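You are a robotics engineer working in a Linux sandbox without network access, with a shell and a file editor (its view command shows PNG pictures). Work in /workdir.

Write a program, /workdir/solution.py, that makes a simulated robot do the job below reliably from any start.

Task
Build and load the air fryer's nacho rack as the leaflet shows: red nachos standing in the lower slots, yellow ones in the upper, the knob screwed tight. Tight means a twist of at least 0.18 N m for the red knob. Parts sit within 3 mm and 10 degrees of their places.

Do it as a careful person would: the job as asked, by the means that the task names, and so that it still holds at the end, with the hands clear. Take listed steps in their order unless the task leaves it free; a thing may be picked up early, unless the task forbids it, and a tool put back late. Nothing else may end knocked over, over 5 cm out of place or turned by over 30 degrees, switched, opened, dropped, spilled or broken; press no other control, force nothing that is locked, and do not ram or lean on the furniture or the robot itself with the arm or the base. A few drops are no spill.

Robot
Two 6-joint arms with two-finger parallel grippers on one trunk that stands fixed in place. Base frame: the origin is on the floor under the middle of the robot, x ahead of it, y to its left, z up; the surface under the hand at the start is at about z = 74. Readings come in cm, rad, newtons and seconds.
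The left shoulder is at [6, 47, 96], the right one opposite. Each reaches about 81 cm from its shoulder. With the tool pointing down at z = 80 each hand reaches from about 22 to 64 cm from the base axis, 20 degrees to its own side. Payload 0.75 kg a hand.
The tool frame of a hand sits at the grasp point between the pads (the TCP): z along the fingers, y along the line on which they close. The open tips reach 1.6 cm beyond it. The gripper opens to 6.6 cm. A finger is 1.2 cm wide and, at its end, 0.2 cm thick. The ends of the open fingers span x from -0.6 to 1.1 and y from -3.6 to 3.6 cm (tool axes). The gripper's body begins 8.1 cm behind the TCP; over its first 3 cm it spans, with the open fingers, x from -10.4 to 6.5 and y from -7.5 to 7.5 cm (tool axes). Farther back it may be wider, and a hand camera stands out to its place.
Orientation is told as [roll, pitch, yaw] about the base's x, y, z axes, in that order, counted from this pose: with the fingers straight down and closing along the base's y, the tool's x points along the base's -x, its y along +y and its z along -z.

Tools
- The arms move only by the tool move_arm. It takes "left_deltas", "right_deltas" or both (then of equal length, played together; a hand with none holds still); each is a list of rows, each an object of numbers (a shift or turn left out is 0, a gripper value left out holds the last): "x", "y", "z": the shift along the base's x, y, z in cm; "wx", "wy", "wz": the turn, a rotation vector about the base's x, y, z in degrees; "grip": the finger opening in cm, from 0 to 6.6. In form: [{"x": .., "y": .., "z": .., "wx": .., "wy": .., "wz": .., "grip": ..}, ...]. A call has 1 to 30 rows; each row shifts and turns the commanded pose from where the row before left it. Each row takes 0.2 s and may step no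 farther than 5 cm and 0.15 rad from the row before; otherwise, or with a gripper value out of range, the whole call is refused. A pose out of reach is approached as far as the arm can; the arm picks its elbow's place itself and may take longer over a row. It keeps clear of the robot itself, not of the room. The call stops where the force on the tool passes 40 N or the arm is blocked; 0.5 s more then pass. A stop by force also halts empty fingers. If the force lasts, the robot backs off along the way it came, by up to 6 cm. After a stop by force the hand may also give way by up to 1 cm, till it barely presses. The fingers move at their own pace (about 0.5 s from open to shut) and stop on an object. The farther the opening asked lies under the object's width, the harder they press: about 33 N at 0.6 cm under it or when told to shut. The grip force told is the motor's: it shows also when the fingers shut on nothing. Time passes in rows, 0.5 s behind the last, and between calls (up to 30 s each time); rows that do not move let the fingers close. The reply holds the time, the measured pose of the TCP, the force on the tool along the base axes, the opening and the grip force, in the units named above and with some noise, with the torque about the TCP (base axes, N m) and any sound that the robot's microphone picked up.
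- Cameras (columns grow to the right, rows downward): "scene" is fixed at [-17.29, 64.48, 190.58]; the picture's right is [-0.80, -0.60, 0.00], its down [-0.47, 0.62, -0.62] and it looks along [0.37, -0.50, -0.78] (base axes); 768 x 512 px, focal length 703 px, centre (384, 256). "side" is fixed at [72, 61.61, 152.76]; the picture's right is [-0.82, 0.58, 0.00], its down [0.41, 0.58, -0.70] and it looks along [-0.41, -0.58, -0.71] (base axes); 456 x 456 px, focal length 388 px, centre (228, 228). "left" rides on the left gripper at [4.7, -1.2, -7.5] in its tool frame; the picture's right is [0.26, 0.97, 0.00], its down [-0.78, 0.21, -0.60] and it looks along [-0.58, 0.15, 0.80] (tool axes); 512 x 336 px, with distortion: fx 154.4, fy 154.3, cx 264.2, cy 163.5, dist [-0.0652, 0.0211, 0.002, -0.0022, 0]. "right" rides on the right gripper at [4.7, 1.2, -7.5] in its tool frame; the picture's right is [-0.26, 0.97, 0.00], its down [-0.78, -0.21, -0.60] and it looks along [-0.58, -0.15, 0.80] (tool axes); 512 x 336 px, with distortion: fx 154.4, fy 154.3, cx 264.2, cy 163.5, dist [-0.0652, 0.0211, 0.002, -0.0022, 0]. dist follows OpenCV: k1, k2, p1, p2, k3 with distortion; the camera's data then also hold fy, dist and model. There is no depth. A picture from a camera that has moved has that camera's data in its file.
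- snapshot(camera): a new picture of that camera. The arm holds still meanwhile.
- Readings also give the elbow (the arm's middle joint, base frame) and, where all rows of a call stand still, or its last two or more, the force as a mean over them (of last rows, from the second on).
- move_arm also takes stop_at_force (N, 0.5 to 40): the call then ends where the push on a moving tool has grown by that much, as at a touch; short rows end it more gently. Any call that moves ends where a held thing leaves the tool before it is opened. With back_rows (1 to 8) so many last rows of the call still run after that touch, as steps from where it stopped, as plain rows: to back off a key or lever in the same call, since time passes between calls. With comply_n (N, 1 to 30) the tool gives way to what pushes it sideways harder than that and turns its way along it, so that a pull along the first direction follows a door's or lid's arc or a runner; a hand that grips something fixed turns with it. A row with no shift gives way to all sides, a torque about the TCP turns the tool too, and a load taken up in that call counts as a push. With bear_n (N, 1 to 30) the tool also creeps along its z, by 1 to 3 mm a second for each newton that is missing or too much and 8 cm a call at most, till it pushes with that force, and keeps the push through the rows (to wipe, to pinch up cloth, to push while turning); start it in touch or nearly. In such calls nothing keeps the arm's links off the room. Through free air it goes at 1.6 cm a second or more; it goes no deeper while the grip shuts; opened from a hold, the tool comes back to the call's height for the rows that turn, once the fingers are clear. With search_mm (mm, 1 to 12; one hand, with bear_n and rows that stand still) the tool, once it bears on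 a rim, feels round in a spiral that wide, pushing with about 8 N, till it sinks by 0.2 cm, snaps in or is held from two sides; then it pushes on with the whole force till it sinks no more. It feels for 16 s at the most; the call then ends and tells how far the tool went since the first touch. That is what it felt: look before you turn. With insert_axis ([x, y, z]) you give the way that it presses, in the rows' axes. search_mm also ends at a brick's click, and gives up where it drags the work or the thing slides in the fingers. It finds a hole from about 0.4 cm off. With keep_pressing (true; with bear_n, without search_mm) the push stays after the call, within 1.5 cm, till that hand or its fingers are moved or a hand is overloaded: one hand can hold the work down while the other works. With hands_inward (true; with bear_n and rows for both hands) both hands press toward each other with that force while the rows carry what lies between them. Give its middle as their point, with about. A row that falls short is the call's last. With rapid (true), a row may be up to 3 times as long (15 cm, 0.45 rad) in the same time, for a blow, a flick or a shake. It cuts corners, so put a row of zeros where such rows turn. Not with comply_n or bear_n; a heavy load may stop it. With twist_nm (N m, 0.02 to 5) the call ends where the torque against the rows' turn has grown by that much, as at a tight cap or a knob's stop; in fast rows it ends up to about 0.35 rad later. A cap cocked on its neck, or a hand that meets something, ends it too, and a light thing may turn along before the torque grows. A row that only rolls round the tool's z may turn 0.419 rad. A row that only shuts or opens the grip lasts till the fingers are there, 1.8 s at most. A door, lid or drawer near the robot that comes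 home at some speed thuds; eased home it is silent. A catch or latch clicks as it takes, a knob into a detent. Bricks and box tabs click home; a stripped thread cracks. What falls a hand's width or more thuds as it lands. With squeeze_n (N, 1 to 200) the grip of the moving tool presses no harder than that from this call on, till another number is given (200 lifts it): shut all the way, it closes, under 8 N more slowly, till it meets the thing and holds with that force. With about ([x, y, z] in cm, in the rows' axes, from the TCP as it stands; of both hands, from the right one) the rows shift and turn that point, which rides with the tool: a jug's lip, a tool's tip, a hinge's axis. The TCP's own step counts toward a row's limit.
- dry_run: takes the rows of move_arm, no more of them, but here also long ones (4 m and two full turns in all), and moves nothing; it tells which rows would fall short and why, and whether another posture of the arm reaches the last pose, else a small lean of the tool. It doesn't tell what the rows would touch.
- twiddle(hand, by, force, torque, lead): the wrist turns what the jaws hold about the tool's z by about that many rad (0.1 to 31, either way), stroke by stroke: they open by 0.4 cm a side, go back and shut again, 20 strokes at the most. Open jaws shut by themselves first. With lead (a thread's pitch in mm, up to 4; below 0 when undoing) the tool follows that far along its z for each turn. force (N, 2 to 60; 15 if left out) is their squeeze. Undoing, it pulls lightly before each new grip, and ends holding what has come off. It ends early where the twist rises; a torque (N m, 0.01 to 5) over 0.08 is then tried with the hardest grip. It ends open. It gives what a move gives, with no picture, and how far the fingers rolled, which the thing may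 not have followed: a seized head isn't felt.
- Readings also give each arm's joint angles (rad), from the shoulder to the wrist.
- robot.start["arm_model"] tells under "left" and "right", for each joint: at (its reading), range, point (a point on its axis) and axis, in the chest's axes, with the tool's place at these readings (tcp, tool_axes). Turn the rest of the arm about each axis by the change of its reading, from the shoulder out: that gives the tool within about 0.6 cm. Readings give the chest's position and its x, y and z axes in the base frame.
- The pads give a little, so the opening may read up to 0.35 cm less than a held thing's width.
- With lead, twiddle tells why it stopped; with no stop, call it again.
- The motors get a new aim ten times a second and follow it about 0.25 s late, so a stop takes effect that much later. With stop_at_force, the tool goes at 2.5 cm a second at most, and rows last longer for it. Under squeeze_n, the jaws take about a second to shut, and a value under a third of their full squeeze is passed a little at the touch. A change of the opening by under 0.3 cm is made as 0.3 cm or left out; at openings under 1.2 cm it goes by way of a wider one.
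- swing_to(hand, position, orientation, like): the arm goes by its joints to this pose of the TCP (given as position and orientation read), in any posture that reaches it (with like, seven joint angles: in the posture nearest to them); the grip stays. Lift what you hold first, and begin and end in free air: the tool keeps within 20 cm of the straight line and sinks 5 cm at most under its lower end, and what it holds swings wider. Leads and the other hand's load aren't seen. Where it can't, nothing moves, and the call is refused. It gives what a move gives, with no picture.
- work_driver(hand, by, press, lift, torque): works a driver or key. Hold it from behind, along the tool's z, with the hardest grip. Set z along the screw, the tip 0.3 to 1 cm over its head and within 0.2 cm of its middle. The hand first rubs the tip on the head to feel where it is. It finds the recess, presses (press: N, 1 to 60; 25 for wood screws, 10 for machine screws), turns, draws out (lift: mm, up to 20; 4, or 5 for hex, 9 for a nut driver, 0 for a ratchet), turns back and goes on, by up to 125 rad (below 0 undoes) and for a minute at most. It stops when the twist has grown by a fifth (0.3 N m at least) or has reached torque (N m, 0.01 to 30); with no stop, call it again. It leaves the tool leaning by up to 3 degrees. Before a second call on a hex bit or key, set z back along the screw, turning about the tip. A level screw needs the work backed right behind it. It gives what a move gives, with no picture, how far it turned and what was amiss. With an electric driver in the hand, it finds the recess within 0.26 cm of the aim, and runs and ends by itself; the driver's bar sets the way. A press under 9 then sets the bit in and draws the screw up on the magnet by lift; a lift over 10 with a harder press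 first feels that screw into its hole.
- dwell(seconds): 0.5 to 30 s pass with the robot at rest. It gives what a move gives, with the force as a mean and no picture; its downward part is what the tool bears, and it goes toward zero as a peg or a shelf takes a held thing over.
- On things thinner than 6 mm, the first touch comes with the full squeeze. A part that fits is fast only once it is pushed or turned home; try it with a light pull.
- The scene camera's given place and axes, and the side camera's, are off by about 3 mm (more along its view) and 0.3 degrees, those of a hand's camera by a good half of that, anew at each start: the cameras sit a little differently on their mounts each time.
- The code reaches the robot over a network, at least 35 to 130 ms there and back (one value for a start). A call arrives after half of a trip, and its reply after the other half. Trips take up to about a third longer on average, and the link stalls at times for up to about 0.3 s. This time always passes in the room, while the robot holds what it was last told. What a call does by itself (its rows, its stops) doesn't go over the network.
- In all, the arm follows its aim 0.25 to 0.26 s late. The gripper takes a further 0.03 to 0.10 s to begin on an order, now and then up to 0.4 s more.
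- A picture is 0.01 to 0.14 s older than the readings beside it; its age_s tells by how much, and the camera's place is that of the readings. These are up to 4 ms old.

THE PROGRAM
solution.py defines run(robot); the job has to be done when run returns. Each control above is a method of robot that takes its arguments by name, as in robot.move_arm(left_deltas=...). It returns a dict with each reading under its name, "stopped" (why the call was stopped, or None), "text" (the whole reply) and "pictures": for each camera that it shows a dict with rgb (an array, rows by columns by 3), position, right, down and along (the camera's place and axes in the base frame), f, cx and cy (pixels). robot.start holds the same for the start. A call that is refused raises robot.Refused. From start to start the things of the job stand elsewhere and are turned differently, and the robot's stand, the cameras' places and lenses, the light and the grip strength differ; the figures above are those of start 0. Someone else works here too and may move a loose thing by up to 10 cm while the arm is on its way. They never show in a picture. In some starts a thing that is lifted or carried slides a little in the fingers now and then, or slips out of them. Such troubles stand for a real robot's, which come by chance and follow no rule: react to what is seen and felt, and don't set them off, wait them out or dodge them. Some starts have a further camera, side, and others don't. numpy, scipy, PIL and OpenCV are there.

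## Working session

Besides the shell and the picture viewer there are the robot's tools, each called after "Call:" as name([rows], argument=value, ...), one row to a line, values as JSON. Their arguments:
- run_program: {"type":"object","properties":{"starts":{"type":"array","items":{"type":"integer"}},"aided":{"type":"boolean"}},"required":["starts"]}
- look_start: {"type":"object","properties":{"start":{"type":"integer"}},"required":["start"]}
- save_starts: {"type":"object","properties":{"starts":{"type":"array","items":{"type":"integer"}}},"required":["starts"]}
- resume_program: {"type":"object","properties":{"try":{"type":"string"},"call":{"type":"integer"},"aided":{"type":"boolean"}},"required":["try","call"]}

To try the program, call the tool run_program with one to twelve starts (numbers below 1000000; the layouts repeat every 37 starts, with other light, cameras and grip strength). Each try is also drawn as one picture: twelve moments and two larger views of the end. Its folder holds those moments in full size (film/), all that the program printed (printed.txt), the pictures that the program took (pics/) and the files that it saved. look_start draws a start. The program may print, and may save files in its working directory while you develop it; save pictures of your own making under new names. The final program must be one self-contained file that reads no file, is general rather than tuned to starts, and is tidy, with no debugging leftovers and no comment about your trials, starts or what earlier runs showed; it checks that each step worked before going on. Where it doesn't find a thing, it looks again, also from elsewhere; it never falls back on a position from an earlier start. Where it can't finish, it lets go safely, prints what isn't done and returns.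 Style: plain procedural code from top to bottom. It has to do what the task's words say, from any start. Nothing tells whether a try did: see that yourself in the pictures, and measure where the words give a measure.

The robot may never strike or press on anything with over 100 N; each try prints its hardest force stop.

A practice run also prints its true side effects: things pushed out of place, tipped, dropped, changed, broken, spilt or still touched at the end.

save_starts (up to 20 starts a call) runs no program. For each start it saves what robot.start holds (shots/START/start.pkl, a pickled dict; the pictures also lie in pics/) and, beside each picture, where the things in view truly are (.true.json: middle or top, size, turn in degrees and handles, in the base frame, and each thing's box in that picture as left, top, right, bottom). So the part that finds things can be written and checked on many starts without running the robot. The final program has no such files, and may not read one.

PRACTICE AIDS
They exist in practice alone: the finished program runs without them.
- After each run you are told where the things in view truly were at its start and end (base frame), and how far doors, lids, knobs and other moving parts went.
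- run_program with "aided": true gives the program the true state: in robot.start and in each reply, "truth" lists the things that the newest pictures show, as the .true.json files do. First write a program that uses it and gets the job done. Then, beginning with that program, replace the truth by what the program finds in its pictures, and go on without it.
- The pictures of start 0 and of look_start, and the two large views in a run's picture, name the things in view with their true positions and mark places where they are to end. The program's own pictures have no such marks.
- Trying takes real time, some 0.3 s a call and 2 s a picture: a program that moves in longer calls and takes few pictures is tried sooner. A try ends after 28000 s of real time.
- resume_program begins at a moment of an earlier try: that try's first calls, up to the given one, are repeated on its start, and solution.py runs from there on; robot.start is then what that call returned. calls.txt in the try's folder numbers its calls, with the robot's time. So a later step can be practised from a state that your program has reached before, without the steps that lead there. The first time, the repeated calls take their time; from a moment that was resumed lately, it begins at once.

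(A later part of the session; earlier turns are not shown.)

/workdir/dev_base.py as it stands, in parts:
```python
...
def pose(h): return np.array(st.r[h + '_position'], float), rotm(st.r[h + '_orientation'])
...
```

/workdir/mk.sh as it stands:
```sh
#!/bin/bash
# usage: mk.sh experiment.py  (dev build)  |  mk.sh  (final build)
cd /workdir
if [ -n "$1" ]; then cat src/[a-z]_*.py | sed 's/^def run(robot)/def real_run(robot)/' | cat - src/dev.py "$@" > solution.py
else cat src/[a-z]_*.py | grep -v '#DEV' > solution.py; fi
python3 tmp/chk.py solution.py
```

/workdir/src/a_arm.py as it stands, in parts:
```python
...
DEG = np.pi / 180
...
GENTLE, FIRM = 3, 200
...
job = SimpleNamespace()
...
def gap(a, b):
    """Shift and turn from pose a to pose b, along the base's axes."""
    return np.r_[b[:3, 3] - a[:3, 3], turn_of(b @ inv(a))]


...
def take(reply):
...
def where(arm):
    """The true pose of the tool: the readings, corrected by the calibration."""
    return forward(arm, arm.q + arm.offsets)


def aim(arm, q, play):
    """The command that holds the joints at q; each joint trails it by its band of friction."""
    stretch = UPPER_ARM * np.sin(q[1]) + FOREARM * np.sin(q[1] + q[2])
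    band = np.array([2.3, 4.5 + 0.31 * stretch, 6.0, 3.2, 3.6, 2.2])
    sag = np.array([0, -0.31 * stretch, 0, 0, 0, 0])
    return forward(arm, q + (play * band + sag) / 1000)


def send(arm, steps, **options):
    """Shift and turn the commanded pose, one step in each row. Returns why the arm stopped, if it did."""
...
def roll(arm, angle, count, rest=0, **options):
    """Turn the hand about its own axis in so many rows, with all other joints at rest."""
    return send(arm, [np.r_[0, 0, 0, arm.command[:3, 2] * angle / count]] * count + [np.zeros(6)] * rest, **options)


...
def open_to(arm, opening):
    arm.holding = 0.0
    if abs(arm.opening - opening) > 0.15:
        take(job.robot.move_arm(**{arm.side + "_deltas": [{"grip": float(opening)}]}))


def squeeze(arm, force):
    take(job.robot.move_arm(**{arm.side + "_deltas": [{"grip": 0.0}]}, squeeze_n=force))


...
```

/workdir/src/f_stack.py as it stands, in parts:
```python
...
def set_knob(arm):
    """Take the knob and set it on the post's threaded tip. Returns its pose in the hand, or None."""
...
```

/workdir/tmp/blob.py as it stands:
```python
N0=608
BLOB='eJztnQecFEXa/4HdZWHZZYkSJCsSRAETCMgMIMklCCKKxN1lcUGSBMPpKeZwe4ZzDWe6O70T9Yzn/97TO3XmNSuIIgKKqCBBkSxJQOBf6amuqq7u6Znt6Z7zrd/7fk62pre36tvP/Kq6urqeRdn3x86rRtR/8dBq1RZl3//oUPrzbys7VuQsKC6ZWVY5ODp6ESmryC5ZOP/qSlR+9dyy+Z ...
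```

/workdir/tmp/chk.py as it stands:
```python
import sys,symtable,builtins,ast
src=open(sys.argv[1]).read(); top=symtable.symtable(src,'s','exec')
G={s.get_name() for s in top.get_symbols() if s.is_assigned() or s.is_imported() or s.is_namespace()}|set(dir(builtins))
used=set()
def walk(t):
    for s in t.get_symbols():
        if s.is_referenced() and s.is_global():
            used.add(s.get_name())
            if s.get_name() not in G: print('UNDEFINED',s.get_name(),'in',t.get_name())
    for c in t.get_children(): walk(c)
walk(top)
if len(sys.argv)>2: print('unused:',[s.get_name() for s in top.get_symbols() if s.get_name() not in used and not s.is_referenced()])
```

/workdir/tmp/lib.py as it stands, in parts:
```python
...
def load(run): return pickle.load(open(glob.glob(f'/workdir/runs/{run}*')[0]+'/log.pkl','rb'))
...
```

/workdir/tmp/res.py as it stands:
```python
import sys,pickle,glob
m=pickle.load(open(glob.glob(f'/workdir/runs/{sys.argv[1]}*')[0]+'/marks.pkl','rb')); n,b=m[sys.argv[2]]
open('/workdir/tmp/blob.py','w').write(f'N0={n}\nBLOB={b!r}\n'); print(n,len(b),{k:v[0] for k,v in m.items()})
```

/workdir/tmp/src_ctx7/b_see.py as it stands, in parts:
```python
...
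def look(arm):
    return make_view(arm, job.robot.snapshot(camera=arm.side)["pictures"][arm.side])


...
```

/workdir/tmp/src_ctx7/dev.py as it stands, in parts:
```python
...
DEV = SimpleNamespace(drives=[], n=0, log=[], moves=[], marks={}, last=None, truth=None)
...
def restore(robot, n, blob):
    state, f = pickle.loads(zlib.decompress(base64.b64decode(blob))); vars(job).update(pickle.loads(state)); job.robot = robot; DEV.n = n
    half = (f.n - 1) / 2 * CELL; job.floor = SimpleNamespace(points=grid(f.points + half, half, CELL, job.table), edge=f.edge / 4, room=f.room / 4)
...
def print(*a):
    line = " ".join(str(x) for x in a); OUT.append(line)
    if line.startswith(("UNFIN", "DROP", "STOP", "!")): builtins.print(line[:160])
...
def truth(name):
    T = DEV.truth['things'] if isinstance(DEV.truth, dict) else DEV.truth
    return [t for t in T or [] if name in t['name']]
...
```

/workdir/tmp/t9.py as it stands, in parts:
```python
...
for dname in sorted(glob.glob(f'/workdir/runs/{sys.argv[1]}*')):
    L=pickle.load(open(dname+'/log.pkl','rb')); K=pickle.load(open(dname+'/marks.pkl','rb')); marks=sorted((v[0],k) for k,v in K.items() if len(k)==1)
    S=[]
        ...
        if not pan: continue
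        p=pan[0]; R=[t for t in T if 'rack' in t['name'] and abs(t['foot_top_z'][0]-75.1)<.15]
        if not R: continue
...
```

```bash
cd /workdir && cat tmp/mv.py; python3 tmp/mv.py 039_start14 1160 1252 | cut -c1-210
```

```text
import sys,pickle,glob,numpy as np
np.set_printoptions(precision=2,suppress=True,linewidth=170)
M=pickle.load(open(glob.glob(f'/workdir/runs/{sys.argv[1]}*')[0]+'/mov.pkl','rb'))
a,b=int(sys.argv[2]),int(sys.argv[3])
for n,name,kw,o in M:
    if a<=n<=b:
        h='left' if 'left_deltas' in kw or kw.get('hand')=='left' else 'right'; rows=kw.get(h+'_deltas',[])
        S=np.array([[r.get(k,0) for k in ('x','y','z','wx','wy','wz')] for r in rows]).reshape(-1,6)
        print(n,name[:5],h[0],len(rows),S.sum(0),'->',np.array(o[h+'_position']),'F',np.array(o[h+'_contact_force']),o[h+'_opening'],(o['stopped'] or '')[:400 if len(sys.argv)>4 else 40])
        if len(sys.argv)>4 and a==b: print(S); print(o['text'])
1160 move_ l 18 [-10.23 -14.56  11.11   1.11  -0.09 -45.41] -> [40.97  3.97 88.48] F [ 2.9 -2.3  4.9] 2.65 
1162 move_ l 1 [-0.26 -0.26 -0.2  -0.04 -0.29  0.25] -> [40.69  3.7  87.86] F [ 5.4 -4.5  3.7] 2.65 
1163 move_ l 1 [ 0.02  0.01 -0.5  -0.14 -0.27  0.17] -> [40.68  3.66 87.49] F [ 4.6 -5.1  4.2] 2.65 
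1164 move_ l 1 [ 0.09  0.09 -0.22 -0.   -0.11  0.25] -> [40.7   3.73 87.09] F [ 6.8 -7.   4.3] 2.65 
1165 move_ l 1 [ 0.05  0.01 -0.25 -0.5   0.3  -0.1 ] -> [40.73  3.8  86.82] F [ 5.8 -6.5  3.4] 2.65 
1166 move_ l 1 [-0.15 -0.18 -0.25 -0.19 -0.09 -0.38] -> [40.78  3.82 86.52] F [ 2.9 -1.2  1.6] 2.69 
1167 move_ l 1 [-0.14 -0.16 -0.08 -0.1   0.   -0.19] -> [40.79  3.85 86.49] F [-3.6  8.8  2.8] 2.65 
1168 move_ l 1 [ 0.11 -0.38  0.3  -0.64 -0.42  0.26] -> [40.79  3.83 86.5 ] F [-10.8  18.7  -1. ] 2.65 
1169 move_ l 1 [0 0 0 0 0 0] -> [40.8   3.82 86.5 ] F [-11.3  17.9   1. ] 2.65 
1170 move_ l 1 [ 0.  0.  0. -0. -0.  0.] -> [40.8   3.82 86.5 ] F [-12.   20.1   0.2] 2.65 
1171 move_ l 4 [ 0.    0.    0.    0.13 -0.2  -5.72] -> [40.82  3.82 86.52] F [-15.7  24.1  -2.7] 2.65 
1172 move_ l 30 [   0.      0.      0.      2.92   -4.26 -123.72] -> [41.02  3.55 86.46] F [-3.   7.4 -1.1] 2.65 
1173 move_ l 1 [ 0.04 -0.05  0.37 -0.29 -0.23 -0.  ] -> [41.01  3.56 86.47] F [-9.3 15.9 -5.4] 2.65 
1174 move_ l 1 [0 0 0 0 0 0] -> [41.02  3.54 86.44] F [ 13.  -12.2   3.1] 2.72 
1175 move_ l 1 [0 0 0 0 0 0] -> [40.62  3.2  86.44] F [ 7.  -8.7  1.1] 3.91 
1176 move_ l 4 [-0.01 -0.01  6.07 -1.35 -1.06 -0.13] -> [40.41  3.25 90.86] F [ 0.3  0.5 -7.2] 3.91 
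1177 move_ l 1 [0 0 0 0 0 0] -> [40.45  3.2  91.03] F [ 3.5 -5.6 -5. ] 4.62 
1178 move_ l 30 [  0.4    0.5   -2.89   1.76   2.71 140.09] -> [40.91  3.31 90.23] F [ 7.1 -8.5  4.2] 4.62 
1179 move_ l 29 [  0.38   0.27  -1.16   0.37   1.11 129.29] -> [41.13  3.74 88.41] F [ 3.7 -6.3  0.3] 4.62 
1181 move_ l 1 [-0.36 -0.59  1.66 -3.01 -3.37 -0.2 ] -> [41.    3.34 88.86] F [ 16.5 -19.8   0.5] 4.62 
1182 move_ l 1 [-0.45  0.5  -2.16  2.67  1.97  0.11] -> [40.7   3.71 88.41] F [ 4.9 -4.3  1.1] 4.62 
1183 move_ l 1 [ 0.11 -0.21 -1.07 -0.03 -0.11  0.12] -> [40.75  3.48 88.22] F [ 3.1 -2.3  4.5] 4.62 
1184 move_ l 1 [ 0.13  0.18 -0.6   0.06  0.51 -0.28] -> [40.75  3.45 87.58] F [ 2.6 -2.9  4.6] 4.62 
1185 move_ l 1 [-0.    0.1  -0.6   0.26  0.31  0.22] -> [40.7   3.55 86.92] F [ 0.5 -0.8  4.2] 4.62 
1186 move_ l 1 [ 0.07  0.02 -0.37  0.18 -0.68 -0.09] -> [40.91  3.65 86.54] F [ 3.9 -3.3  4.2] 4.62 
1187 move_ l 1 [-0.4  -0.19  0.   -0.17  0.68  0.03] -> [40.67  3.63 86.32] F [ 3.6 -3.1  3.4] 4.62 
1188 move_ l 1 [ 0.24 -0.08  0.02 -0.37 -0.51 -0.15] -> [40.68  3.55 86.24] F [ 4.7 -5.1  3.3] 4.62 
1189 move_ l 1 [0 0 0 0 0 0] -> [40.81  3.55 86.08] F [-6.8 10.4 -0.3] 2.72 
1190 move_ l 1 [0 0 0 0 0 0] -> [40.82  3.55 86.08] F [-7.2 10.4  0.1] 2.65 
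1191 move_ l 1 [ 0.  0.  0. -0. -0. -0.] -> [40.82  3.55 86.08] F [-6.   9.5 -0.3] 2.65 
1192 move_ l 4 [ 0.    0.    0.   -0.02 -0.13 -5.73] -> [40.81  3.55 86.08] F [-7.3 10.7  0.1] 2.65 
1193 move_ l 30 [   0.      0.      0.     -0.74   -6.09 -263.52] -> [40.67  3.58 86.  ] F [-11.3  12.7  -0.2] 2.65 
1194 move_ l 1 [ 0.04 -0.05  0.36 -0.29 -0.23 -0.  ] -> [40.62  3.58 86.  ] F [-2.2  2.1  0.7] 2.65 
1195 move_ l 1 [0 0 0 0 0 0] -> [40.63  3.57 86.  ] F [-2.7  3.2 -0.3] 2.72 
1196 move_ l 1 [0 0 0 0 0 0] -> [40.63  3.57 86.  ] F [-2.4  4.   0. ] 3.91 
1197 move_ l 4 [ 0.26 -0.24  6.4  -1.83 -1.48  0.08] -> [40.84  3.23 90.63] F [-1.   0.8 -6.9] 3.91 
1198 move_ l 1 [0 0 0 0 0 0] -> [40.85  3.22 90.68] F [ 5.8 -7.4 -3.8] 4.62 
1199 move_ l 30 [ -0.19   0.26  -0.8   -2.78   4.73 135.09] -> [40.72  3.63 90.61] F [-4.5  5.5 -3.7] 4.62 
1200 move_ l 30 [ -0.07   0.32  -1.58  -0.71   3.6  135.46] -> [40.65  3.7  89.44] F [ 5.2 -7.   1.3] 4.62 
1201 move_ l 1 [0. 0. 0. 0. 0. 0.] -> [40.66  3.7  89.44] F [ 5.1 -6.3  0.7] 4.62 
1203 move_ l 2 [-0.24 -0.3  -0.82 -0.5  -2.75 -0.24] -> [40.65  3.71 87.59] F [ 17.1 -19.8  -0.8] 4.62 
1204 move_ l 1 [-0.55  0.06 -2.6   1.75  2.06 -0.07] -> [40.26  3.65 87.31] F [ 4.9 -5.   4.5] 4.62 
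1205 move_ l 1 [ 0.44 -0.23  0.15 -0.32 -1.   -0.08] -> [40.42  3.54 87.25] F [-7.5 10.8  1.9] 4.62 
1206 move_ l 1 [-0.1   0.37 -0.96  0.37  1.    0.07] -> [40.31  3.52 86.59] F [-6.4  6.   2.1] 4.62 
1207 move_ l 1 [ 0.28 -0.03  0.13 -0.1  -0.46 -0.12] -> [40.36  3.66 86.36] F [-11.9  13.3  -0.2] 4.62 
1208 move_ l 1 [0 0 0 0 0 0] -> [40.48  3.7  86.32] F [-4.   6.2  1.7] 2.72 
1209 move_ l 1 [0 0 0 0 0 0] -> [40.49  3.7  86.32] F [-5.2  6.7  1.2] 2.65 
1210 move_ l 1 [ 0.  0.  0. -0. -0. -0.] -> [40.49  3.7  86.32] F [-5.3  5.3  2.5] 2.65 
1211 move_ l 4 [ 0.    0.    0.    0.01 -0.11 -5.73] -> [40.5   3.7  86.32] F [-2.5  3.   4. ] 2.65 
1212 move_ l 30 [   0.      0.      0.      0.54   -5.28 -264.54] -> [40.3   3.64 86.24] F [ 2.6 -4.7  5.3] 2.65 
1213 move_ l 1 [ 0.04 -0.05  0.36 -0.29 -0.23  0.  ] -> [40.29  3.64 86.24] F [-13.3  14.3  -2.5] 2.65 
1214 move_ l 1 [0 0 0 0 0 0] -> [40.29  3.64 86.24] F [-9.1 10.2 -1.1] 2.72 
1215 move_ l 1 [0 0 0 0 0 0] -> [40.3   3.63 86.25] F [-8.2  9.  -1.7] 3.91 
1216 move_ l 4 [ 0.12 -0.13  6.19 -1.53 -1.24  0.04] -> [40.56  3.53 90.45] F [-0.2  1.5 -6.6] 3.91 
1217 move_ l 1 [0 0 0 0 0 0] -> [40.58  3.51 90.5 ] F [-1.4 -0.5 -6.9] 4.62 
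1218 move_ l 30 [ -0.33   0.01  -0.7   -2.87   4.81 135.09] -> [40.43  3.6  90.81] F [-6.3  8.6 -6.4] 4.62 
1219 move_ l 30 [ -0.27   0.21  -2.89   0.43   4.44 135.37] -> [40.08  3.5  88.88] F [  7.8 -10.8   3.3] 4.62 
1220 move_ l 1 [0. 0. 0. 0. 0. 0.] -> [40.08  3.51 88.87] F [ 7.8 -9.7  2.6] 4.62 
1222 move_ l 2 [ 0.34 -0.14  1.04 -2.53 -3.82  0.49] -> [40.48  3.58 88.47] F [ 15.7 -19.7   0.3] 4.62 
1223 move_ l 1 [-0.47  0.25 -2.99  2.55  1.9   0.19] -> [40.23  3.69 87.9 ] F [ 3.  -2.8  4.1] 4.62 
1224 move_ l 1 [ 0.12 -0.27 -0.32 -0.66  0.39 -0.48] -> [40.08  3.59 87.26] F [-14.4  16.8  -1.4] 4.62 
1225 move_ l 1 [ 0.14  0.34 -0.87  0.49 -0.31 -0.12] -> [40.21  3.59 86.63] F [ 4.5 -5.5  4.2] 4.62 
1226 move_ l 1 [-0.12 -0.07 -0.2   0.04 -0.12 -0.05] -> [40.23  3.59 86.5 ] F [ 3.4 -3.8  4.8] 4.62 
1227 move_ l 1 [0 0 0 0 0 0] -> [40.35  3.75 86.06] F [ 3.7 -3.6  3.4] 2.75 
1228 move_ l 1 [0 0 0 0 0 0] -> [40.33  3.76 86.07] F [-8.8 12.3  0.3] 2.65 
1229 move_ l 1 [ 0.  0.  0. -0.  0.  0.] -> [40.33  3.76 86.07] F [-9.1 11.9 -0.3] 2.65 
1230 move_ l 4 [ 0.    0.    0.    0.02 -0.1  -5.73] -> [40.35  3.76 86.06] F [-8.9 11.4  0.2] 2.65 
1231 move_ l 30 [   0.      0.      0.      0.7    -4.65 -265.03] -> [39.84  3.69 85.97] F [ 1.  -4.2  7.5] 2.65 
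1232 move_ l 1 [ 0.04 -0.05  0.36 -0.29 -0.23  0.  ] -> [39.83  3.7  85.98] F [-13.9  12.7  -1. ] 2.65 
1233 move_ l 1 [0 0 0 0 0 0] -> [39.95  3.66 85.82] F [-6.9  6.1 -2. ] 2.75 
1234 move_ l 1 [0 0 0 0 0 0] -> [40.05  3.75 85.81] F [ 0.3 -1.7  1.2] 3.94 
1235 move_ l 4 [ 0.24 -0.3   6.39 -1.87 -1.48  0.01] -> [40.3   3.66 90.42] F [-1.4  0.6 -7.1] 3.94 
1236 move_ l 1 [0 0 0 0 0 0] -> [40.33  3.63 90.54] F [ 6.6 -8.6 -2.9] 4.66 
1237 move_ l 30 [ -0.32   0.04  -0.72  -2.94   5.   135.05] -> [40.2   3.6  90.81] F [-6.2  8.3 -4.9] 4.66 
1238 move_ l 30 [ -0.41   0.12  -2.96   0.24   4.46 135.14] -> [39.66  3.52 88.72] F [  7.2 -11.2   3.7] 4.66 
1239 move_ l 1 [0. 0. 0. 0. 0. 0.] -> [39.65  3.52 88.71] F [ 6.7 -9.5  2.4] 4.66 
1241 move_ l 2 [ 0.4  -0.04  1.09 -2.3  -4.    0.32] -> [40.1   3.67 88.18] F [ 15.1 -19.3  -0.5] 4.66 
1242 move_ l 1 [-0.72  0.26 -2.57  2.35  2.74 -0.45] -> [39.67  3.82 87.78] F [ 3.4 -4.5  4.2] 4.66 
1243 move_ l 1 [ 0.36 -0.52 -0.25 -0.92 -0.71 -0.06] -> [39.74  3.54 87.47] F [-7.8 11.1  0.9] 4.66 
1244 move_ l 1 [-0.08  0.44 -0.96  1.04  0.    0.46] -> [39.81  3.63 86.96] F [ 2.2 -2.1  4.7] 4.66 
1245 move_ l 1 [-0.15 -0.04 -0.6  -0.22  0.41 -0.39] -> [39.78  3.68 86.35] F [ 2.5 -2.1  4.8] 4.66 
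1246 move_ l 1 [0 0 0 0 0 0] -> [39.71  3.68 86.18] F [-5.3  8.5  1.7] 2.72 
1247 move_ l 1 [0 0 0 0 0 0] -> [39.72  3.68 86.18] F [-5.3  7.9  2.9] 2.65 
1248 move_ l 1 [ 0.  0.  0.  0. -0. -0.] -> [39.72  3.68 86.18] F [-4.6  7.3  3. ] 2.65 
1249 move_ l 4 [ 0.    0.    0.   -0.03 -0.1  -5.73] -> [39.77  3.67 86.16] F [-3.8  5.   3.1] 2.65 
1250 move_ l 30 [   0.      0.      0.     -1.24   -4.55 -264.88] -> [39.66  3.71 86.05] F [-4.2  4.3  3.6] 2.65 
1251 move_ l 1 [ 0.04 -0.05  0.35 -0.29 -0.23  0.  ] -> [39.66  3.7  86.05] F [-5.4  7.8  0.5] 2.65 
1252 move_ l 1 [0 0 0 0 0 0] -> [39.67  3.7  86.05] F [-4.7  6.9 -0.2] 2.72 
```

```bash
cd /workdir && cat > tmp/t10.py <<'E'
import sys,pickle,glob,numpy as np,zlib,base64,re
from types import SimpleNamespace
np.set_printoptions(precision=2,suppress=True,linewidth=170)
for dname in sorted(sum([glob.glob(f'/workdir/runs/{a}*') for a in sys.argv[1:]],[])):
    try: K=pickle.load(open(dname+'/marks.pkl','rb'))
    except Exception: continue
    if '6' not in K or '5' not in K: continue
    state,f=pickle.loads(zlib.decompress(base64.b64decode(K['5'][1]))); J=pickle.loads(state)
    p=J['pan'].pose[:3,3]; c=np.rint((p-f.points)/0.4).astype(int); edge=f.edge[c[0],c[1]]/4
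    L=pickle.load(open(dname+'/log.pkl','rb')); S=[]
    for e in L:
        T=e['truth']; T=T['things'] if isinstance(T,dict) else T
        pan=[t for t in T or [] if 'pan' in t['name']]
        if not pan: continue
        q=pan[0]; R=[t for t in T if 'rack' in t['name'] and abs(t['foot_top_z'][0]-75.1)<.15]
        if not R: continue
        r=np.full(8,np.nan); v=np.zeros(2)
        for t in T:
            d=np.subtract(t['centre'],R[0]['centre'])
            if 'red' in t['name'] and abs(np.hypot(*d[:2])-5.3)<.7 and abs(t['foot_top_z'][0]-75.4)<.15:
                r[int(round((np.degrees(np.arctan2(d[1],d[0]))-q['yaw'])/45))%8]=np.hypot(*d[:2])-5.3; v+=d[:2]/4
        if np.isfinite(r).all(): S.append((e['n'],r,v,q))
    def at(k):
        n=K[k][0]; return min(S,key=lambda s:abs(s[0]-n))
    if not S: continue
    a,b=at('5'),at('6'); z=S[-1]
    d=[round(float(np.hypot(*(p-A.shoulder)[:2])),1) for A in J['arms']]
    print(dname[-11:],'edge',edge,d,J['main'].side[0],'walk',np.subtract(b[3]['centre'],a[3]['centre'])[:2],b[3]['yaw']-a[3]['yaw'],'creep',round((b[1]-a[1]).mean(),2),'max',round(abs(b[1]-a[1]).max(),2),'| after',round((z[1]-b[1]).mean(),2),round(abs(z[1]-b[1]).max(),2),np.subtract(z[3]['centre'],b[3]['centre'])[:2],'end',round(abs(z[1]).max(),2))
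E
python3 tmp/t10.py 031 036 037 038 039
```

```text
/031_start1 edge 10.75 [56.9, 52.0] r walk [0.4 0.9] -5.0 creep -0.0 max 0.1 | after 0.01 0.1 [0. 0.] end 0.15
031_start22 edge 9.5 [53.9, 54.5] r walk [ 0.1 -0.4] 0.0 creep -0.0 max 0.1 | after -0.01 0.09 [0. 0.] end 0.22
/031_start6 edge 7.0 [54.2, 61.3] l walk [-0.6  0.1] -7.0 creep -0.15 max 0.26 | after -0.02 0.1 [0. 0.] end 0.36
036_start10 edge 9.0 [57.8, 54.5] r walk [-0.2  1.2] -9.0 creep -0.01 max 0.1 | after 0.01 0.09 [0.1 0.1] end 0.21
036_start11 edge 10.25 [57.2, 52.4] r walk [0.9 0. ] -10.0 creep -0.15 max 0.34 | after 0.0 0.0 [0. 0.] end 0.28
036_start12 edge 8.75 [58.7, 54.2] r walk [-0.1 -0.9] -5.0 creep -0.01 max 0.07 | after 0.0 0.07 [0. 0.] end 0.2
/036_start2 edge 11.5 [57.2, 53.0] r walk [ 1.6 -1.6] -20.0 creep -0.01 max 0.08 | after -0.02 0.09 [0. 0.] end 0.2
/036_start4 edge 10.75 [49.9, 54.7] r walk [-1.5  1.8] -16.0 creep -0.04 max 0.14 | after 0.0 0.0 [ 0.  -0.1] end 0.14
/036_start7 edge 8.25 [57.7, 54.1] r walk [-0.1 -0.2] 0.0 creep -0.02 max 0.1 | after 0.0 0.0 [0. 0.] end 0.2
/036_start8 edge 12.75 [57.7, 53.2] r walk [ 0.2 -0.3] -3.0 creep -0.01 max 0.1 | after -0.02 0.1 [0. 0.] end 0.19
/036_start9 edge 10.0 [54.5, 59.2] l walk [-1.   0.3] -7.0 creep -0.02 max 0.12 | after 0.0 0.0 [0. 0.] end 0.2
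/038_start0 edge 10.75 [54.9, 54.3] r walk [ 0.  -0.6] -1.0 creep -0.02 max 0.11 | after 0.0 0.02 [0. 0.] end 0.19
038_start16 edge 6.5 [55.6, 66.1] l walk [-0.5 -0.4] -6.0 creep -0.04 max 0.19 | after -0.05 0.1 [0. 0.] end 0.35
/038_start5 edge 11.5 [53.1, 56.9] l walk [-0.1  0. ] -3.0 creep -0.03 max 0.16 | after 0.0 0.0 [0. 0.] end 0.18
/038_start9 edge 8.75 [55.0, 57.5] l walk [-0.2 -0.6] 2.0 creep -0.03 max 0.1 | after -0.01 0.07 [0. 0.] end 0.21
/039_start0 edge 10.75 [55.2, 54.2] r walk [ 0.4 -1.5] -9.0 creep 0.0 max 0.11 | after 0.0 0.0 [0. 0.] end 0.18
039_start13 edge 8.75 [54.9, 63.0] l walk [ 0.  -0.1] -8.0 creep 0.0 max 0.04 | after -0.01 0.08 [0. 0.] end 0.22
039_start14 edge 8.0 [55.3, 62.1] l walk [-1.6  0. ] -13.0 creep -0.03 max 0.16 | after -0.03 0.11 [-0.3  0.3] end 0.38
039_start16 edge 6.25 [56.1, 66.0] l walk [-1.2 -0.2] -9.0 creep -0.06 max 0.36 | after -0.13 0.29 [-0.1  0.1] end 0.4
/039_start3 edge 9.0 [57.5, 55.3] r walk [-0.9  1. ] -8.0 creep -0.03 max 0.16 | after 0.02 0.14 [0.1 0.2] end 0.22
```

```bash
cd /workdir && cat tmp/t8.py; for s in 0 3 13 14 16; do python3 tmp/t8.py 039_start$s | tail -4 | cut -c1-200; done; grep -E "^inspect" runs/039_start13/out.txt | cut -c1-220
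```

```text
import sys,pickle,glob,numpy as np
for dname in sorted(glob.glob(f'/workdir/runs/{sys.argv[1]}*')):
    L=pickle.load(open(dname+'/log.pkl','rb')); K=pickle.load(open(dname+'/marks.pkl','rb')); ev=[(v[0],'|'+k+'|') for k,v in K.items() if len(k)==1]; state={}; 
    for e in L:
        T=e['truth']; T=T['things'] if isinstance(T,dict) else T
        pan=[t for t in T or [] if 'pan' in t['name']]
        if not pan: continue
        p=pan[0]; ch=[]
        for t in T:
            d=np.subtract(t['centre'],p['centre'])
            if 'nacho' in t['name'] and abs(np.hypot(*d[:2])-5.3)<.6 and (abs(t['foot_top_z'][0]-75.4)<.15 or abs(t['foot_top_z'][0]-81.1)<.15):
                k=t['name'][0]+str(int(round((np.degrees(np.arctan2(d[1],d[0]))-p['yaw'])/45))%8); s=t['tilt']>5
                if state.get(k,False)!=s: ch.append(('+' if s else '-')+k)
                state[k]=s
        if ch: ev.append((e['n']-.5,f"{e['n']}{'.'.join(x[:5] for x in e['tag'].split('<')[:2])}:"+''.join(ch)))
    print(dname[-8:],' '.join(x[1] for x in sorted(ev)),' END',[k for k in state if state[k]])
9_start0 |1| |2| |3| |4| |5| 792look_.regri:+r7 811look_.regri:-r7 830look_.regri:+r4+r3 851look_.regri:-r3 871look_.regri:+r3+r2 |6| |7| |8|  END ['r4', 'r3', 'r2']
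9_start3 |1| |2| |3| 574locat.turn_:+r4 641look_.take_:-r4 704locat.turn_:+r5 747locat.centr:-r5 |4| |5| 933look_.regri:+r5 |6| |7| |8|  END ['r5']
_start13 |1| |2| |3| 409look_.set_n:+r7 650locat.turn_:+r3 675look_.set_n:+r0 689look_.take_:-r7-r3 742look_.set_n:+r5+r1+r4+r7 755look_.take_:-r0 772look_.set_n:+r2+r6 785locat.centr:-r7 805locat.tur
_start14 |1| |2| |3| 465look_.set_n:+r7 633look_.take_:+r3 754look_.set_n:+r0-r7+r6 766look_.take_:-r3 850look_.take_:-r0 895locat.turn_:-r6 939look_.set_n:+r5+r0+r4+r3+r6 970locat.turn_:-r5-r0-r4-r3-
_start16 |1| |2| |3| 571look_.take_:+r7+r0 695locat.turn_:+r3-r7-r0 747look_.set_n:+r7 761locat.centr:-r3 778locat.turn_:+r2+r3 803look_.set_n:+r4+r0 817look_.take_:-r2-r4 841look_.take_:-r3 868locat.
inspect 659 3 [(-0.09, 0), (-0.08, 0), (0.06, -1), (0.02, -8), (-0.03, -1), (-0.13, 0), (-0.11, 0), (-0.05, -6)] [-0.06, -0.1, 0.01, 0.0, -0.07, -0.1, -0.07, 0.0] [-46.0, -137.0, 85.0]
inspect 725 3 [(-0.11, -9), (-0.05, 0), (0.04, 1), (-0.09, 1), (-0.07, 0), (-0.16, -1), (-0.18, 0), (-0.24, 0)] [-0.13, -0.1, 0.0, -0.1, -0.07, -0.1, -0.14, -0.3] [-46.0, -136.0, 85.0]
inspect 814 3 [(-0.01, 0), (-0.13, 0), (-0.04, -1), (-0.09, 1), (-0.07, -9), (-0.1, -1), (-0.24, 1), (-0.01, -8)] [0.01, -0.1, -0.07, -0.1, -0.13, -0.1, -0.21, 0.0] [-46.0, -137.0, 85.0]
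inspect 905 3 [(0.0, 0), (-0.14, -1), (-0.05, 0), (-0.07, 4), (0.0, 0), (-0.13, -1), (0.02, 1), (0.2, 1)] [0.0, -0.1, 0.0, -0.1, 0.08, -0.1, 0.01, 0.1] [-46.0, -137.0, 85.0]
inspect 983 3 [(-0.04, 5), (-0.11, 8), (-0.02, 8), (-0.34, -9), (-0.27, -8), (-0.23, 0), (0.18, 0), (0.07, 1)] [-0.05, -0.08, 0.03, -0.3, -0.28, -0.19, 0.15, 0.0] [-46.0, -137.0, 85.0]
inspect 1132 3 [(-0.19, 8), (-0.06, 0), (0.01, -1), (0.1, 3), (0.08, -1), (-0.16, 0), (0.1, 0), (-0.2, 0)] [-0.19, -0.1, -0.07, 0.1, 0.08, -0.1, 0.15, -0.2] [-46.0, -136.0, 85.0]
inspect 1218 3 [(0.03, 9), (-0.09, 8), (0.0, 0), (0.04, 3), (0.1, 0), (-0.18, -1), (0.07, 0), (0.03, 0)] [0.09, 0.02, 0.01, 0.1, 0.08, -0.2, 0.08, 0.0] [-46.0, -136.0, 85.0]
inspect 1873 3 [(0.06, 0), (0.1, 0), (0.31, -1), (-0.02, 0), (-0.32, 0), (-0.01, 0), (-0.21, 0), (0.26, 1)] [0.16, 0.17, None, None, None, None, -0.2, 0.29] [-54.0, -145.0, 125.0]
inspect 1987 3 [(0.03, 1), (0.1, 0), (-0.03, -1), (-0.05, -2), (-0.11, 1), (0.01, 0), (0.07, 1), (0.01, 1)] [0.16, 0.17, None, None, None, None, 0.08, 0.09] [-54.0, -145.0, 125.0]
```

```bash
cd /workdir && cp -r src tmp/src_ctx8
cat > tmp/e90.py <<'E'
def note_truth(arm, tag):
    look(arm)
    p = truth('pan'); k = truth('knob')
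    print('!', tag, DEV.n, where(arm)[:3, 3], arm.opening, round(arm.twist, 2), [(t['centre'][:2], t['yaw'], t['tilt']) for t in p], [t['centre'][2] for t in k])
def reds(arm):
    R = [t for t in truth('rack') if abs(t['foot_top_z'][0] - 75.1) < .15]; out = np.full(8, np.nan); lean = 0
    for t in truth('nacho'):
        d = np.subtract(t['centre'], R[0]['centre'])
        if np.hypot(*d[:2]) < 7 and t['foot_top_z'][0] < 76: out[int(round((np.degrees(np.arctan2(d[1], d[0])) - R[0]['yaw']) / 45)) % 8] = np.hypot(*d[:2]) - 5.3; lean += t['tilt'] > 5
    print('! reds', out, out.mean().round(2), lean)
def experiment(robot):
    restore(robot, N0, BLOB); take(robot.start)
    arm = job.main if any(job.main is a for a in job.arms) else [a for a in job.arms if a.side == job.main.side][0]
    held = set_knob(arm)
    note_truth(arm, 'set'); reds(arm)
    squeeze(arm, GENTLE); open_to(arm, 3.8)
    before, arm.play = arm.play, np.zeros(6)
    send(arm, [gap(aim(arm, arm.q, before), aim(arm, arm.q, arm.play))])
    note_truth(arm, 'open')
    for k in range(10):
        back = 45 * DEG * np.ceil((-2.3 - arm.q[5]) / (45 * DEG))
        roll(arm, back, 20)
        squeeze(arm, FORCE)
        w = arm.opening
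        roll(arm, 270 * DEG, 30)
        note_truth(arm, 'stroke %.2f' % w)
        open_to(arm, 3.8)
    note_truth(arm, 'end'); reds(arm)
FORCE = 2
E
python3 tmp/res.py 039_start14 5 && ./mk.sh tmp/blob.py tmp/e90.py
```

```text
1119 23640 {'survey': 51, '1': 126, '2': 207, '3': 246, '4': 979, '5': 1119, '6': 1336, '7': 2598, '8': 2634}
```

Call:
resume_program(try="039_start14", call=1119, aided=true)

```text
start 14: the program ran to its end; ended at 1579 s after 83 calls; force stops 0; side effects: none; picture: runs/040_start14/film.png
truly, at the start (base frame, cm): black drip pan middle [57.0, -3.0, 79.1], turned -90.0 degrees; round slotted rack middle [48.2, 18.3, 75.0], turned -70.0 degrees; round slotted rack middle [48.2, -23.1, 75.0], turned -80.0 degrees; black riser middle [40.3, -6.3, 75.8], turned 48.0 degrees; red chilli nacho middle [43.5, 37.8, 77.5], turned -96.0 degrees; red chilli nacho middle [49.7, 37.2, 77.5], turned -96.0 degrees; red chilli nacho middle [52.8, 36.9, 77.5], turned -96.0 degrees; red chilli nacho middle [62.0, 36.0, 77.5], turned -96.0 degrees; red chilli nacho middle [47.8, -41.2, 77.5], turned -86.0 degrees; red chilli nacho middle [57.1, -40.6, 77.5], turned -86.0 degrees; red chilli nacho middle [60.2, -40.4, 77.5], turned -86.0 degrees; red chilli nacho middle [66.4, -40.0, 77.5], turned -86.0 degrees; yellow corn nacho middle [46.6, 37.5, 77.5], turned -96.0 degrees; yellow corn nacho middle [55.9, 36.6, 77.5], turned -96.0 degrees; yellow corn nacho middle [58.9, 36.3, 77.5], turned -96.0 degrees; yellow corn nacho middle [65.1, 35.6, 77.5], turned -96.0 degrees
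truly, at the end (base frame, cm): black drip pan middle [40.8, 3.8, 79.1], turned -45.0 degrees; round slotted rack middle [40.8, 3.8, 76.1], turned -46.0 degrees; round slotted rack middle [40.8, 3.8, 81.8], turned -46.0 degrees; black riser middle [40.8, 3.8, 79.0], turned 66.0 degrees; red chilli nacho middle [35.6, 3.9, 77.7], turned -1.0 degrees; red chilli nacho middle [44.6, 7.5, 77.7], turned 44.0 degrees; red chilli nacho middle [46.2, 3.7, 77.7], turned 0.0 degrees; red chilli nacho middle [44.5, -0.1, 77.7], turned -46.0 degrees; red chilli nacho middle [37.2, 7.5, 77.7], turned 134.0 degrees; red chilli nacho middle [40.7, -1.5, 77.7], turned -91.0 degrees; red chilli nacho middle [40.9, 9.0, 77.7], turned 89.0 degrees; red chilli nacho middle [37.1, 0.3, 77.7], turned -136.0 degrees; yellow corn nacho middle [42.1, 37.9, 77.5], turned -96.0 degrees; yellow corn nacho middle [50.9, 37.0, 77.5], turned -96.0 degrees; yellow corn nacho middle [54.0, 36.7, 77.5], turned -96.0 degrees; yellow corn nacho middle [60.5, 36.0, 77.5], turned -96.0 degrees
! set 1147 [50.08 20.27 80.46] 3.98 0.04 [([40.8, 3.8], -45.0, 0)] []
! reds [ 0.08  0.1   0.   -0.1  -0.14 -0.1  -0.21  0.  ] -0.05 0
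! open 1151 [50.14 20.3  80.59] 3.81 -0.06 [([40.8, 3.8], -45.0, 0)] []
! stroke 0.00 1155 [50.21 20.42 80.75] 0.0 0.11 [([40.8, 3.8], -45.0, 0)] []
! stroke 0.00 1160 [50.13 20.41 80.72] 0.0 0.08 [([40.8, 3.8], -45.0, 0)] []
! stroke 0.00 1165 [50.12 20.46 80.76] 0.0 0.12 [([40.8, 3.8], -45.0, 0)] []
! stroke 0.00 1170 [50.08 20.44 80.75] 0.0 0.07 [([40.8, 3.8], -45.0, 0)] []
! stroke 0.00 1175 [50.09 20.42 80.81] 0.0 0.1 [([40.8, 3.8], -45.0, 0)] []
! stroke 0.00 1180 [50.1  20.35 80.83] 0.0 -0.08 [([40.8, 3.8], -45.0, 0)] []
! stroke 0.00 1185 [50.31 20.36 81.02] 0.0 0.01 [([40.8, 3.8], -45.0, 0)] []
! stroke 0.00 1190 [50.17 20.47 80.84] 0.0 0.13 [([40.8, 3.8], -45.0, 0)] []
! stroke 0.00 1195 [50.06 20.35 80.87] 0.0 0.08 [([40.8, 3.8], -45.0, 0)] []
! stroke 0.00 1200 [50.19 20.41 80.93] 0.0 -0.01 [([40.8, 3.8], -45.0, 0)] []
! end 1202 [50.2  20.43 80.93] 3.81 0.07 [([40.8, 3.8], -45.0, 0)] []
! reds [ 0.08  0.1   0.   -0.1  -0.14 -0.1  -0.21  0.  ] -0.05 0
```

```bash
cd /workdir && sed -i 's/^    held = set_knob(arm)$/    while set_knob(arm) is None: pass/' tmp/e90.py && ./mk.sh tmp/blob.py tmp/e90.py
```

```text
(no output)
```

Call:
resume_program(try="039_start14", call=1119, aided=true)

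```text
start 14: the program crashed; ended at 1605 s after 107 calls; force stops 0; side effects: nr knob is still touched; picture: runs/041_start14/film.png
truly, at the start (base frame, cm): black drip pan middle [57.0, -3.0, 79.1], turned -90.0 degrees; round slotted rack middle [48.2, 18.3, 75.0], turned -70.0 degrees; round slotted rack middle [48.2, -23.1, 75.0], turned -80.0 degrees; black riser middle [40.3, -6.3, 75.8], turned 48.0 degrees; red chilli nacho middle [43.5, 37.8, 77.5], turned -96.0 degrees; red chilli nacho middle [49.7, 37.2, 77.5], turned -96.0 degrees; red chilli nacho middle [52.8, 36.9, 77.5], turned -96.0 degrees; red chilli nacho middle [62.0, 36.0, 77.5], turned -96.0 degrees; red chilli nacho middle [47.8, -41.2, 77.5], turned -86.0 degrees; red chilli nacho middle [57.1, -40.6, 77.5], turned -86.0 degrees; red chilli nacho middle [60.2, -40.4, 77.5], turned -86.0 degrees; red chilli nacho middle [66.4, -40.0, 77.5], turned -86.0 degrees; yellow corn nacho middle [46.6, 37.5, 77.5], turned -96.0 degrees; yellow corn nacho middle [55.9, 36.6, 77.5], turned -96.0 degrees; yellow corn nacho middle [58.9, 36.3, 77.5], turned -96.0 degrees; yellow corn nacho middle [65.1, 35.6, 77.5], turned -96.0 degrees
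truly, at the end (base frame, cm): black drip pan middle [39.6, -0.4, 79.1], turned -36.0 degrees; round slotted rack middle [39.6, -0.4, 76.2], turned -38.0 degrees; round slotted rack middle [39.5, -0.5, 81.9], turned -38.0 degrees; black riser middle [39.6, -0.5, 79.0], turned 75.0 degrees; red chilli nacho middle [34.6, -1.3, 77.5], turned 7.0 degrees; red chilli nacho middle [43.6, -3.9, 77.8], turned -38.0 degrees; red chilli nacho middle [35.5, 2.4, 77.6], turned 142.0 degrees; red chilli nacho middle [40.0, -5.7, 77.7], turned -83.0 degrees; red chilli nacho middle [38.7, 4.5, 77.7], turned 97.0 degrees; red chilli nacho middle [36.4, -4.4, 77.6], turned -128.0 degrees; yellow corn nacho middle [42.1, 37.9, 77.5], turned -96.0 degrees; yellow corn nacho middle [50.9, 37.0, 77.5], turned -96.0 degrees; yellow corn nacho middle [54.0, 36.7, 77.5], turned -96.0 degrees; yellow corn nacho middle [60.5, 36.0, 77.5], turned -96.0 degrees; yellow corn nacho middle [40.1, -41.9, 77.5], turned -86.0 degrees; yellow corn nacho middle [46.6, -41.4, 77.5], turned -86.0 degrees
! set 1171 [41.19  4.17 86.43] 2.65 -0.03 [([40.8, 3.8], -45.0, 0)] []
! reds [ 0.08  0.1    nan   nan   nan -0.1  -0.21  0.  ] nan 0
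! open 1175 [40.86  3.66 86.49] 3.77 -0.01 [([40.8, 3.8], -45.0, 0)] []
STOPPED 1178 stopped in row 27 (left hand): the held thing left the tool; the commanded pose is now the measured one 0.7367547491935705
! stroke 2.69 1179 [41.32  3.63 87.02] 0.0 -0.02 [([39.2, 2.3], -47.0, 2)] []
! stroke 0.00 1184 [41.11  3.68 85.9 ] 0.0 0.02 [([40.2, 0.1], -38.0, 0)] []
! stroke 0.00 1189 [41.05  3.79 85.62] 0.0 -0.01 [([40.0, -0.2], -36.0, 0)] []
! stroke 0.00 1194 [41.03  3.83 85.56] 0.0 0.02 [([39.8, -0.3], -36.0, 0)] []
! stroke 0.00 1199 [41.1   3.75 86.15] 0.0 0.0 [([39.8, -0.4], -36.0, 0)] []
! stroke 0.00 1204 [41.13  3.74 85.87] 0.0 0.02 [([39.8, -0.4], -36.0, 0)] []
! stroke 0.00 1209 [41.12  3.78 85.9 ] 0.0 0.05 [([39.8, -0.4], -36.0, 0)] []
! stroke 0.00 1214 [41.05  3.78 85.79] 0.0 0.0 [([39.8, -0.4], -36.0, 0)] []
! stroke 0.00 1219 [41.03  3.71 85.74] 0.0 0.05 [([39.8, -0.4], -36.0, 0)] []
! stroke 0.00 1224 [41.08  3.71 86.14] 0.0 0.0 [([39.7, -0.4], -36.0, 0)] []
! end 1226 [41.34  3.9  86.24] 3.77 -0.03 [([39.6, -0.4], -36.0, 1)] []
Traceback (most recent call last):
  File "solution.py", line 1809, in run
    try: experiment(Spy(robot))
         ~~~~~~~~~~^^^^^^^^^^^^
  File "solution.py", line 1854, in experiment
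    note_truth(arm, 'end'); reds(arm)
                            ~~~~^^^^^
  File "solution.py", line 1834, in reds
    d = np.subtract(t['centre'], R[0]['centre'])
                                 ~^^^
IndexError: list index out of range
```

```bash
cd /workdir && python3 - <<'E'
import pickle,numpy as np
np.set_printoptions(precision=2,suppress=True,linewidth=190)
M=pickle.load(open('/workdir/runs/041_start14/mov.pkl','rb'))
for n,name,kw,o in M:
    if 1159<=n<=1179:
        h='left'; rows=kw.get(h+'_deltas',[])
        S=np.array([[r.get(k,0) for k in ('x','y','z','wx','wy','wz')] for r in rows]).reshape(-1,6)
        print(n,len(rows),S.sum(0),'->',np.array(o[h+'_position']),np.array(o['left_joint angles'])*1000,o[h+'_opening'])
E
```

```text
1159 1 [-0.39 -0.28 -0.2  -0.65  0.79  0.16] -> [40.8   3.65 88.21] [ 887.  806.    0.  908.   19. 1422. -257.] 2.65
1160 1 [ 0.07  0.06 -0.5   0.26 -0.69 -0.  ] -> [40.72  3.68 87.69] [ 890.  806.    0.  925.   17. 1405. -255.] 2.65
1161 1 [ 0.05 -0.04 -0.49 -0.27 -0.36  0.02] -> [40.74  3.68 87.08] [ 890.  806.    0.  944.   16. 1379. -255.] 2.65
1162 1 [ 0.03 -0.04 -0.25 -0.11 -0.18 -0.03] -> [40.81  3.66 87.  ] [ 890.  806.    0.  948.   14. 1372. -255.] 2.65
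1163 1 [-0.09 -0.06 -0.25 -0.14  0.19  0.06] -> [40.82  3.69 86.71] [ 890.  806.    0.  956.   10. 1361. -255.] 2.65
1164 1 [-0.1  -0.09 -0.25 -0.17  0.28  0.06] -> [40.84  3.7  86.53] [ 890.  808.    0.  962.   10. 1354. -251.] 2.69
1165 1 [ 0.03 -0.19  0.2  -0.23  0.12 -0.25] -> [40.83  3.69 86.5 ] [ 890.  808.    0.  962.   12. 1354. -257.] 2.69
1166 1 [-0.06 -0.05 -0.12  0.04  0.2   0.28] -> [40.83  3.7  86.49] [ 888.  808.    0.  962.   14. 1354. -257.] 2.69
1167 1 [-0.06 -0.06 -0.11  0.08  0.09  0.08] -> [40.84  3.69 86.49] [ 888.  813.    0.  953.   14. 1363. -255.] 2.69
1168 1 [-0.14  0.11 -0.47  0.28 -0.   -0.05] -> [40.83  3.76 86.39] [ 888.  812.    0.  958.   14. 1360. -253.] 2.65
1169 1 [-0.05 -0.12 -0.02 -0.12 -0.14 -0.2 ] -> [40.83  3.76 86.39] [ 888.  812.    0.  958.   14. 1358. -253.] 2.65
1170 1 [-0.05 -0.12 -0.02 -0.12 -0.14 -0.2 ] -> [40.83  3.75 86.38] [ 888.  812.    0.  960.   12. 1358. -253.] 2.65
1172 1 [0 0 0 0 0 0] -> [40.88  3.52 86.16] [ 890.  812.    0.  965.   10. 1339. -248.] 2.75
1173 1 [0 0 0 0 0 0] -> [40.88  3.51 86.17] [ 890.  812.    0.  965.   10. 1339. -248.] 3.77
1174 1 [ 0.28 -0.15  1.38 -1.08 -0.86  0.1 ] -> [40.49  3.24 86.44] [ 899.  812.    0.  956.   16. 1351. -250.] 3.77
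1176 20 [  0.     0.     0.    -3.08   6.18 134.82] -> [40.45  3.02 86.35] [ 906.  812.    0.  960.    2. 1340. 2110.] 3.77
1177 1 [0 0 0 0 0 0] -> [40.47  3.02 86.28] [ 906.  812.    0.  962.    0. 1335. 2115.] 2.69
1178 30 [   0.      0.      0.      6.15  -12.37 -269.65] -> [40.96  3.2  86.97] [  895.   815.     0.   934.     5.  1363. -2084.] 0.0
```

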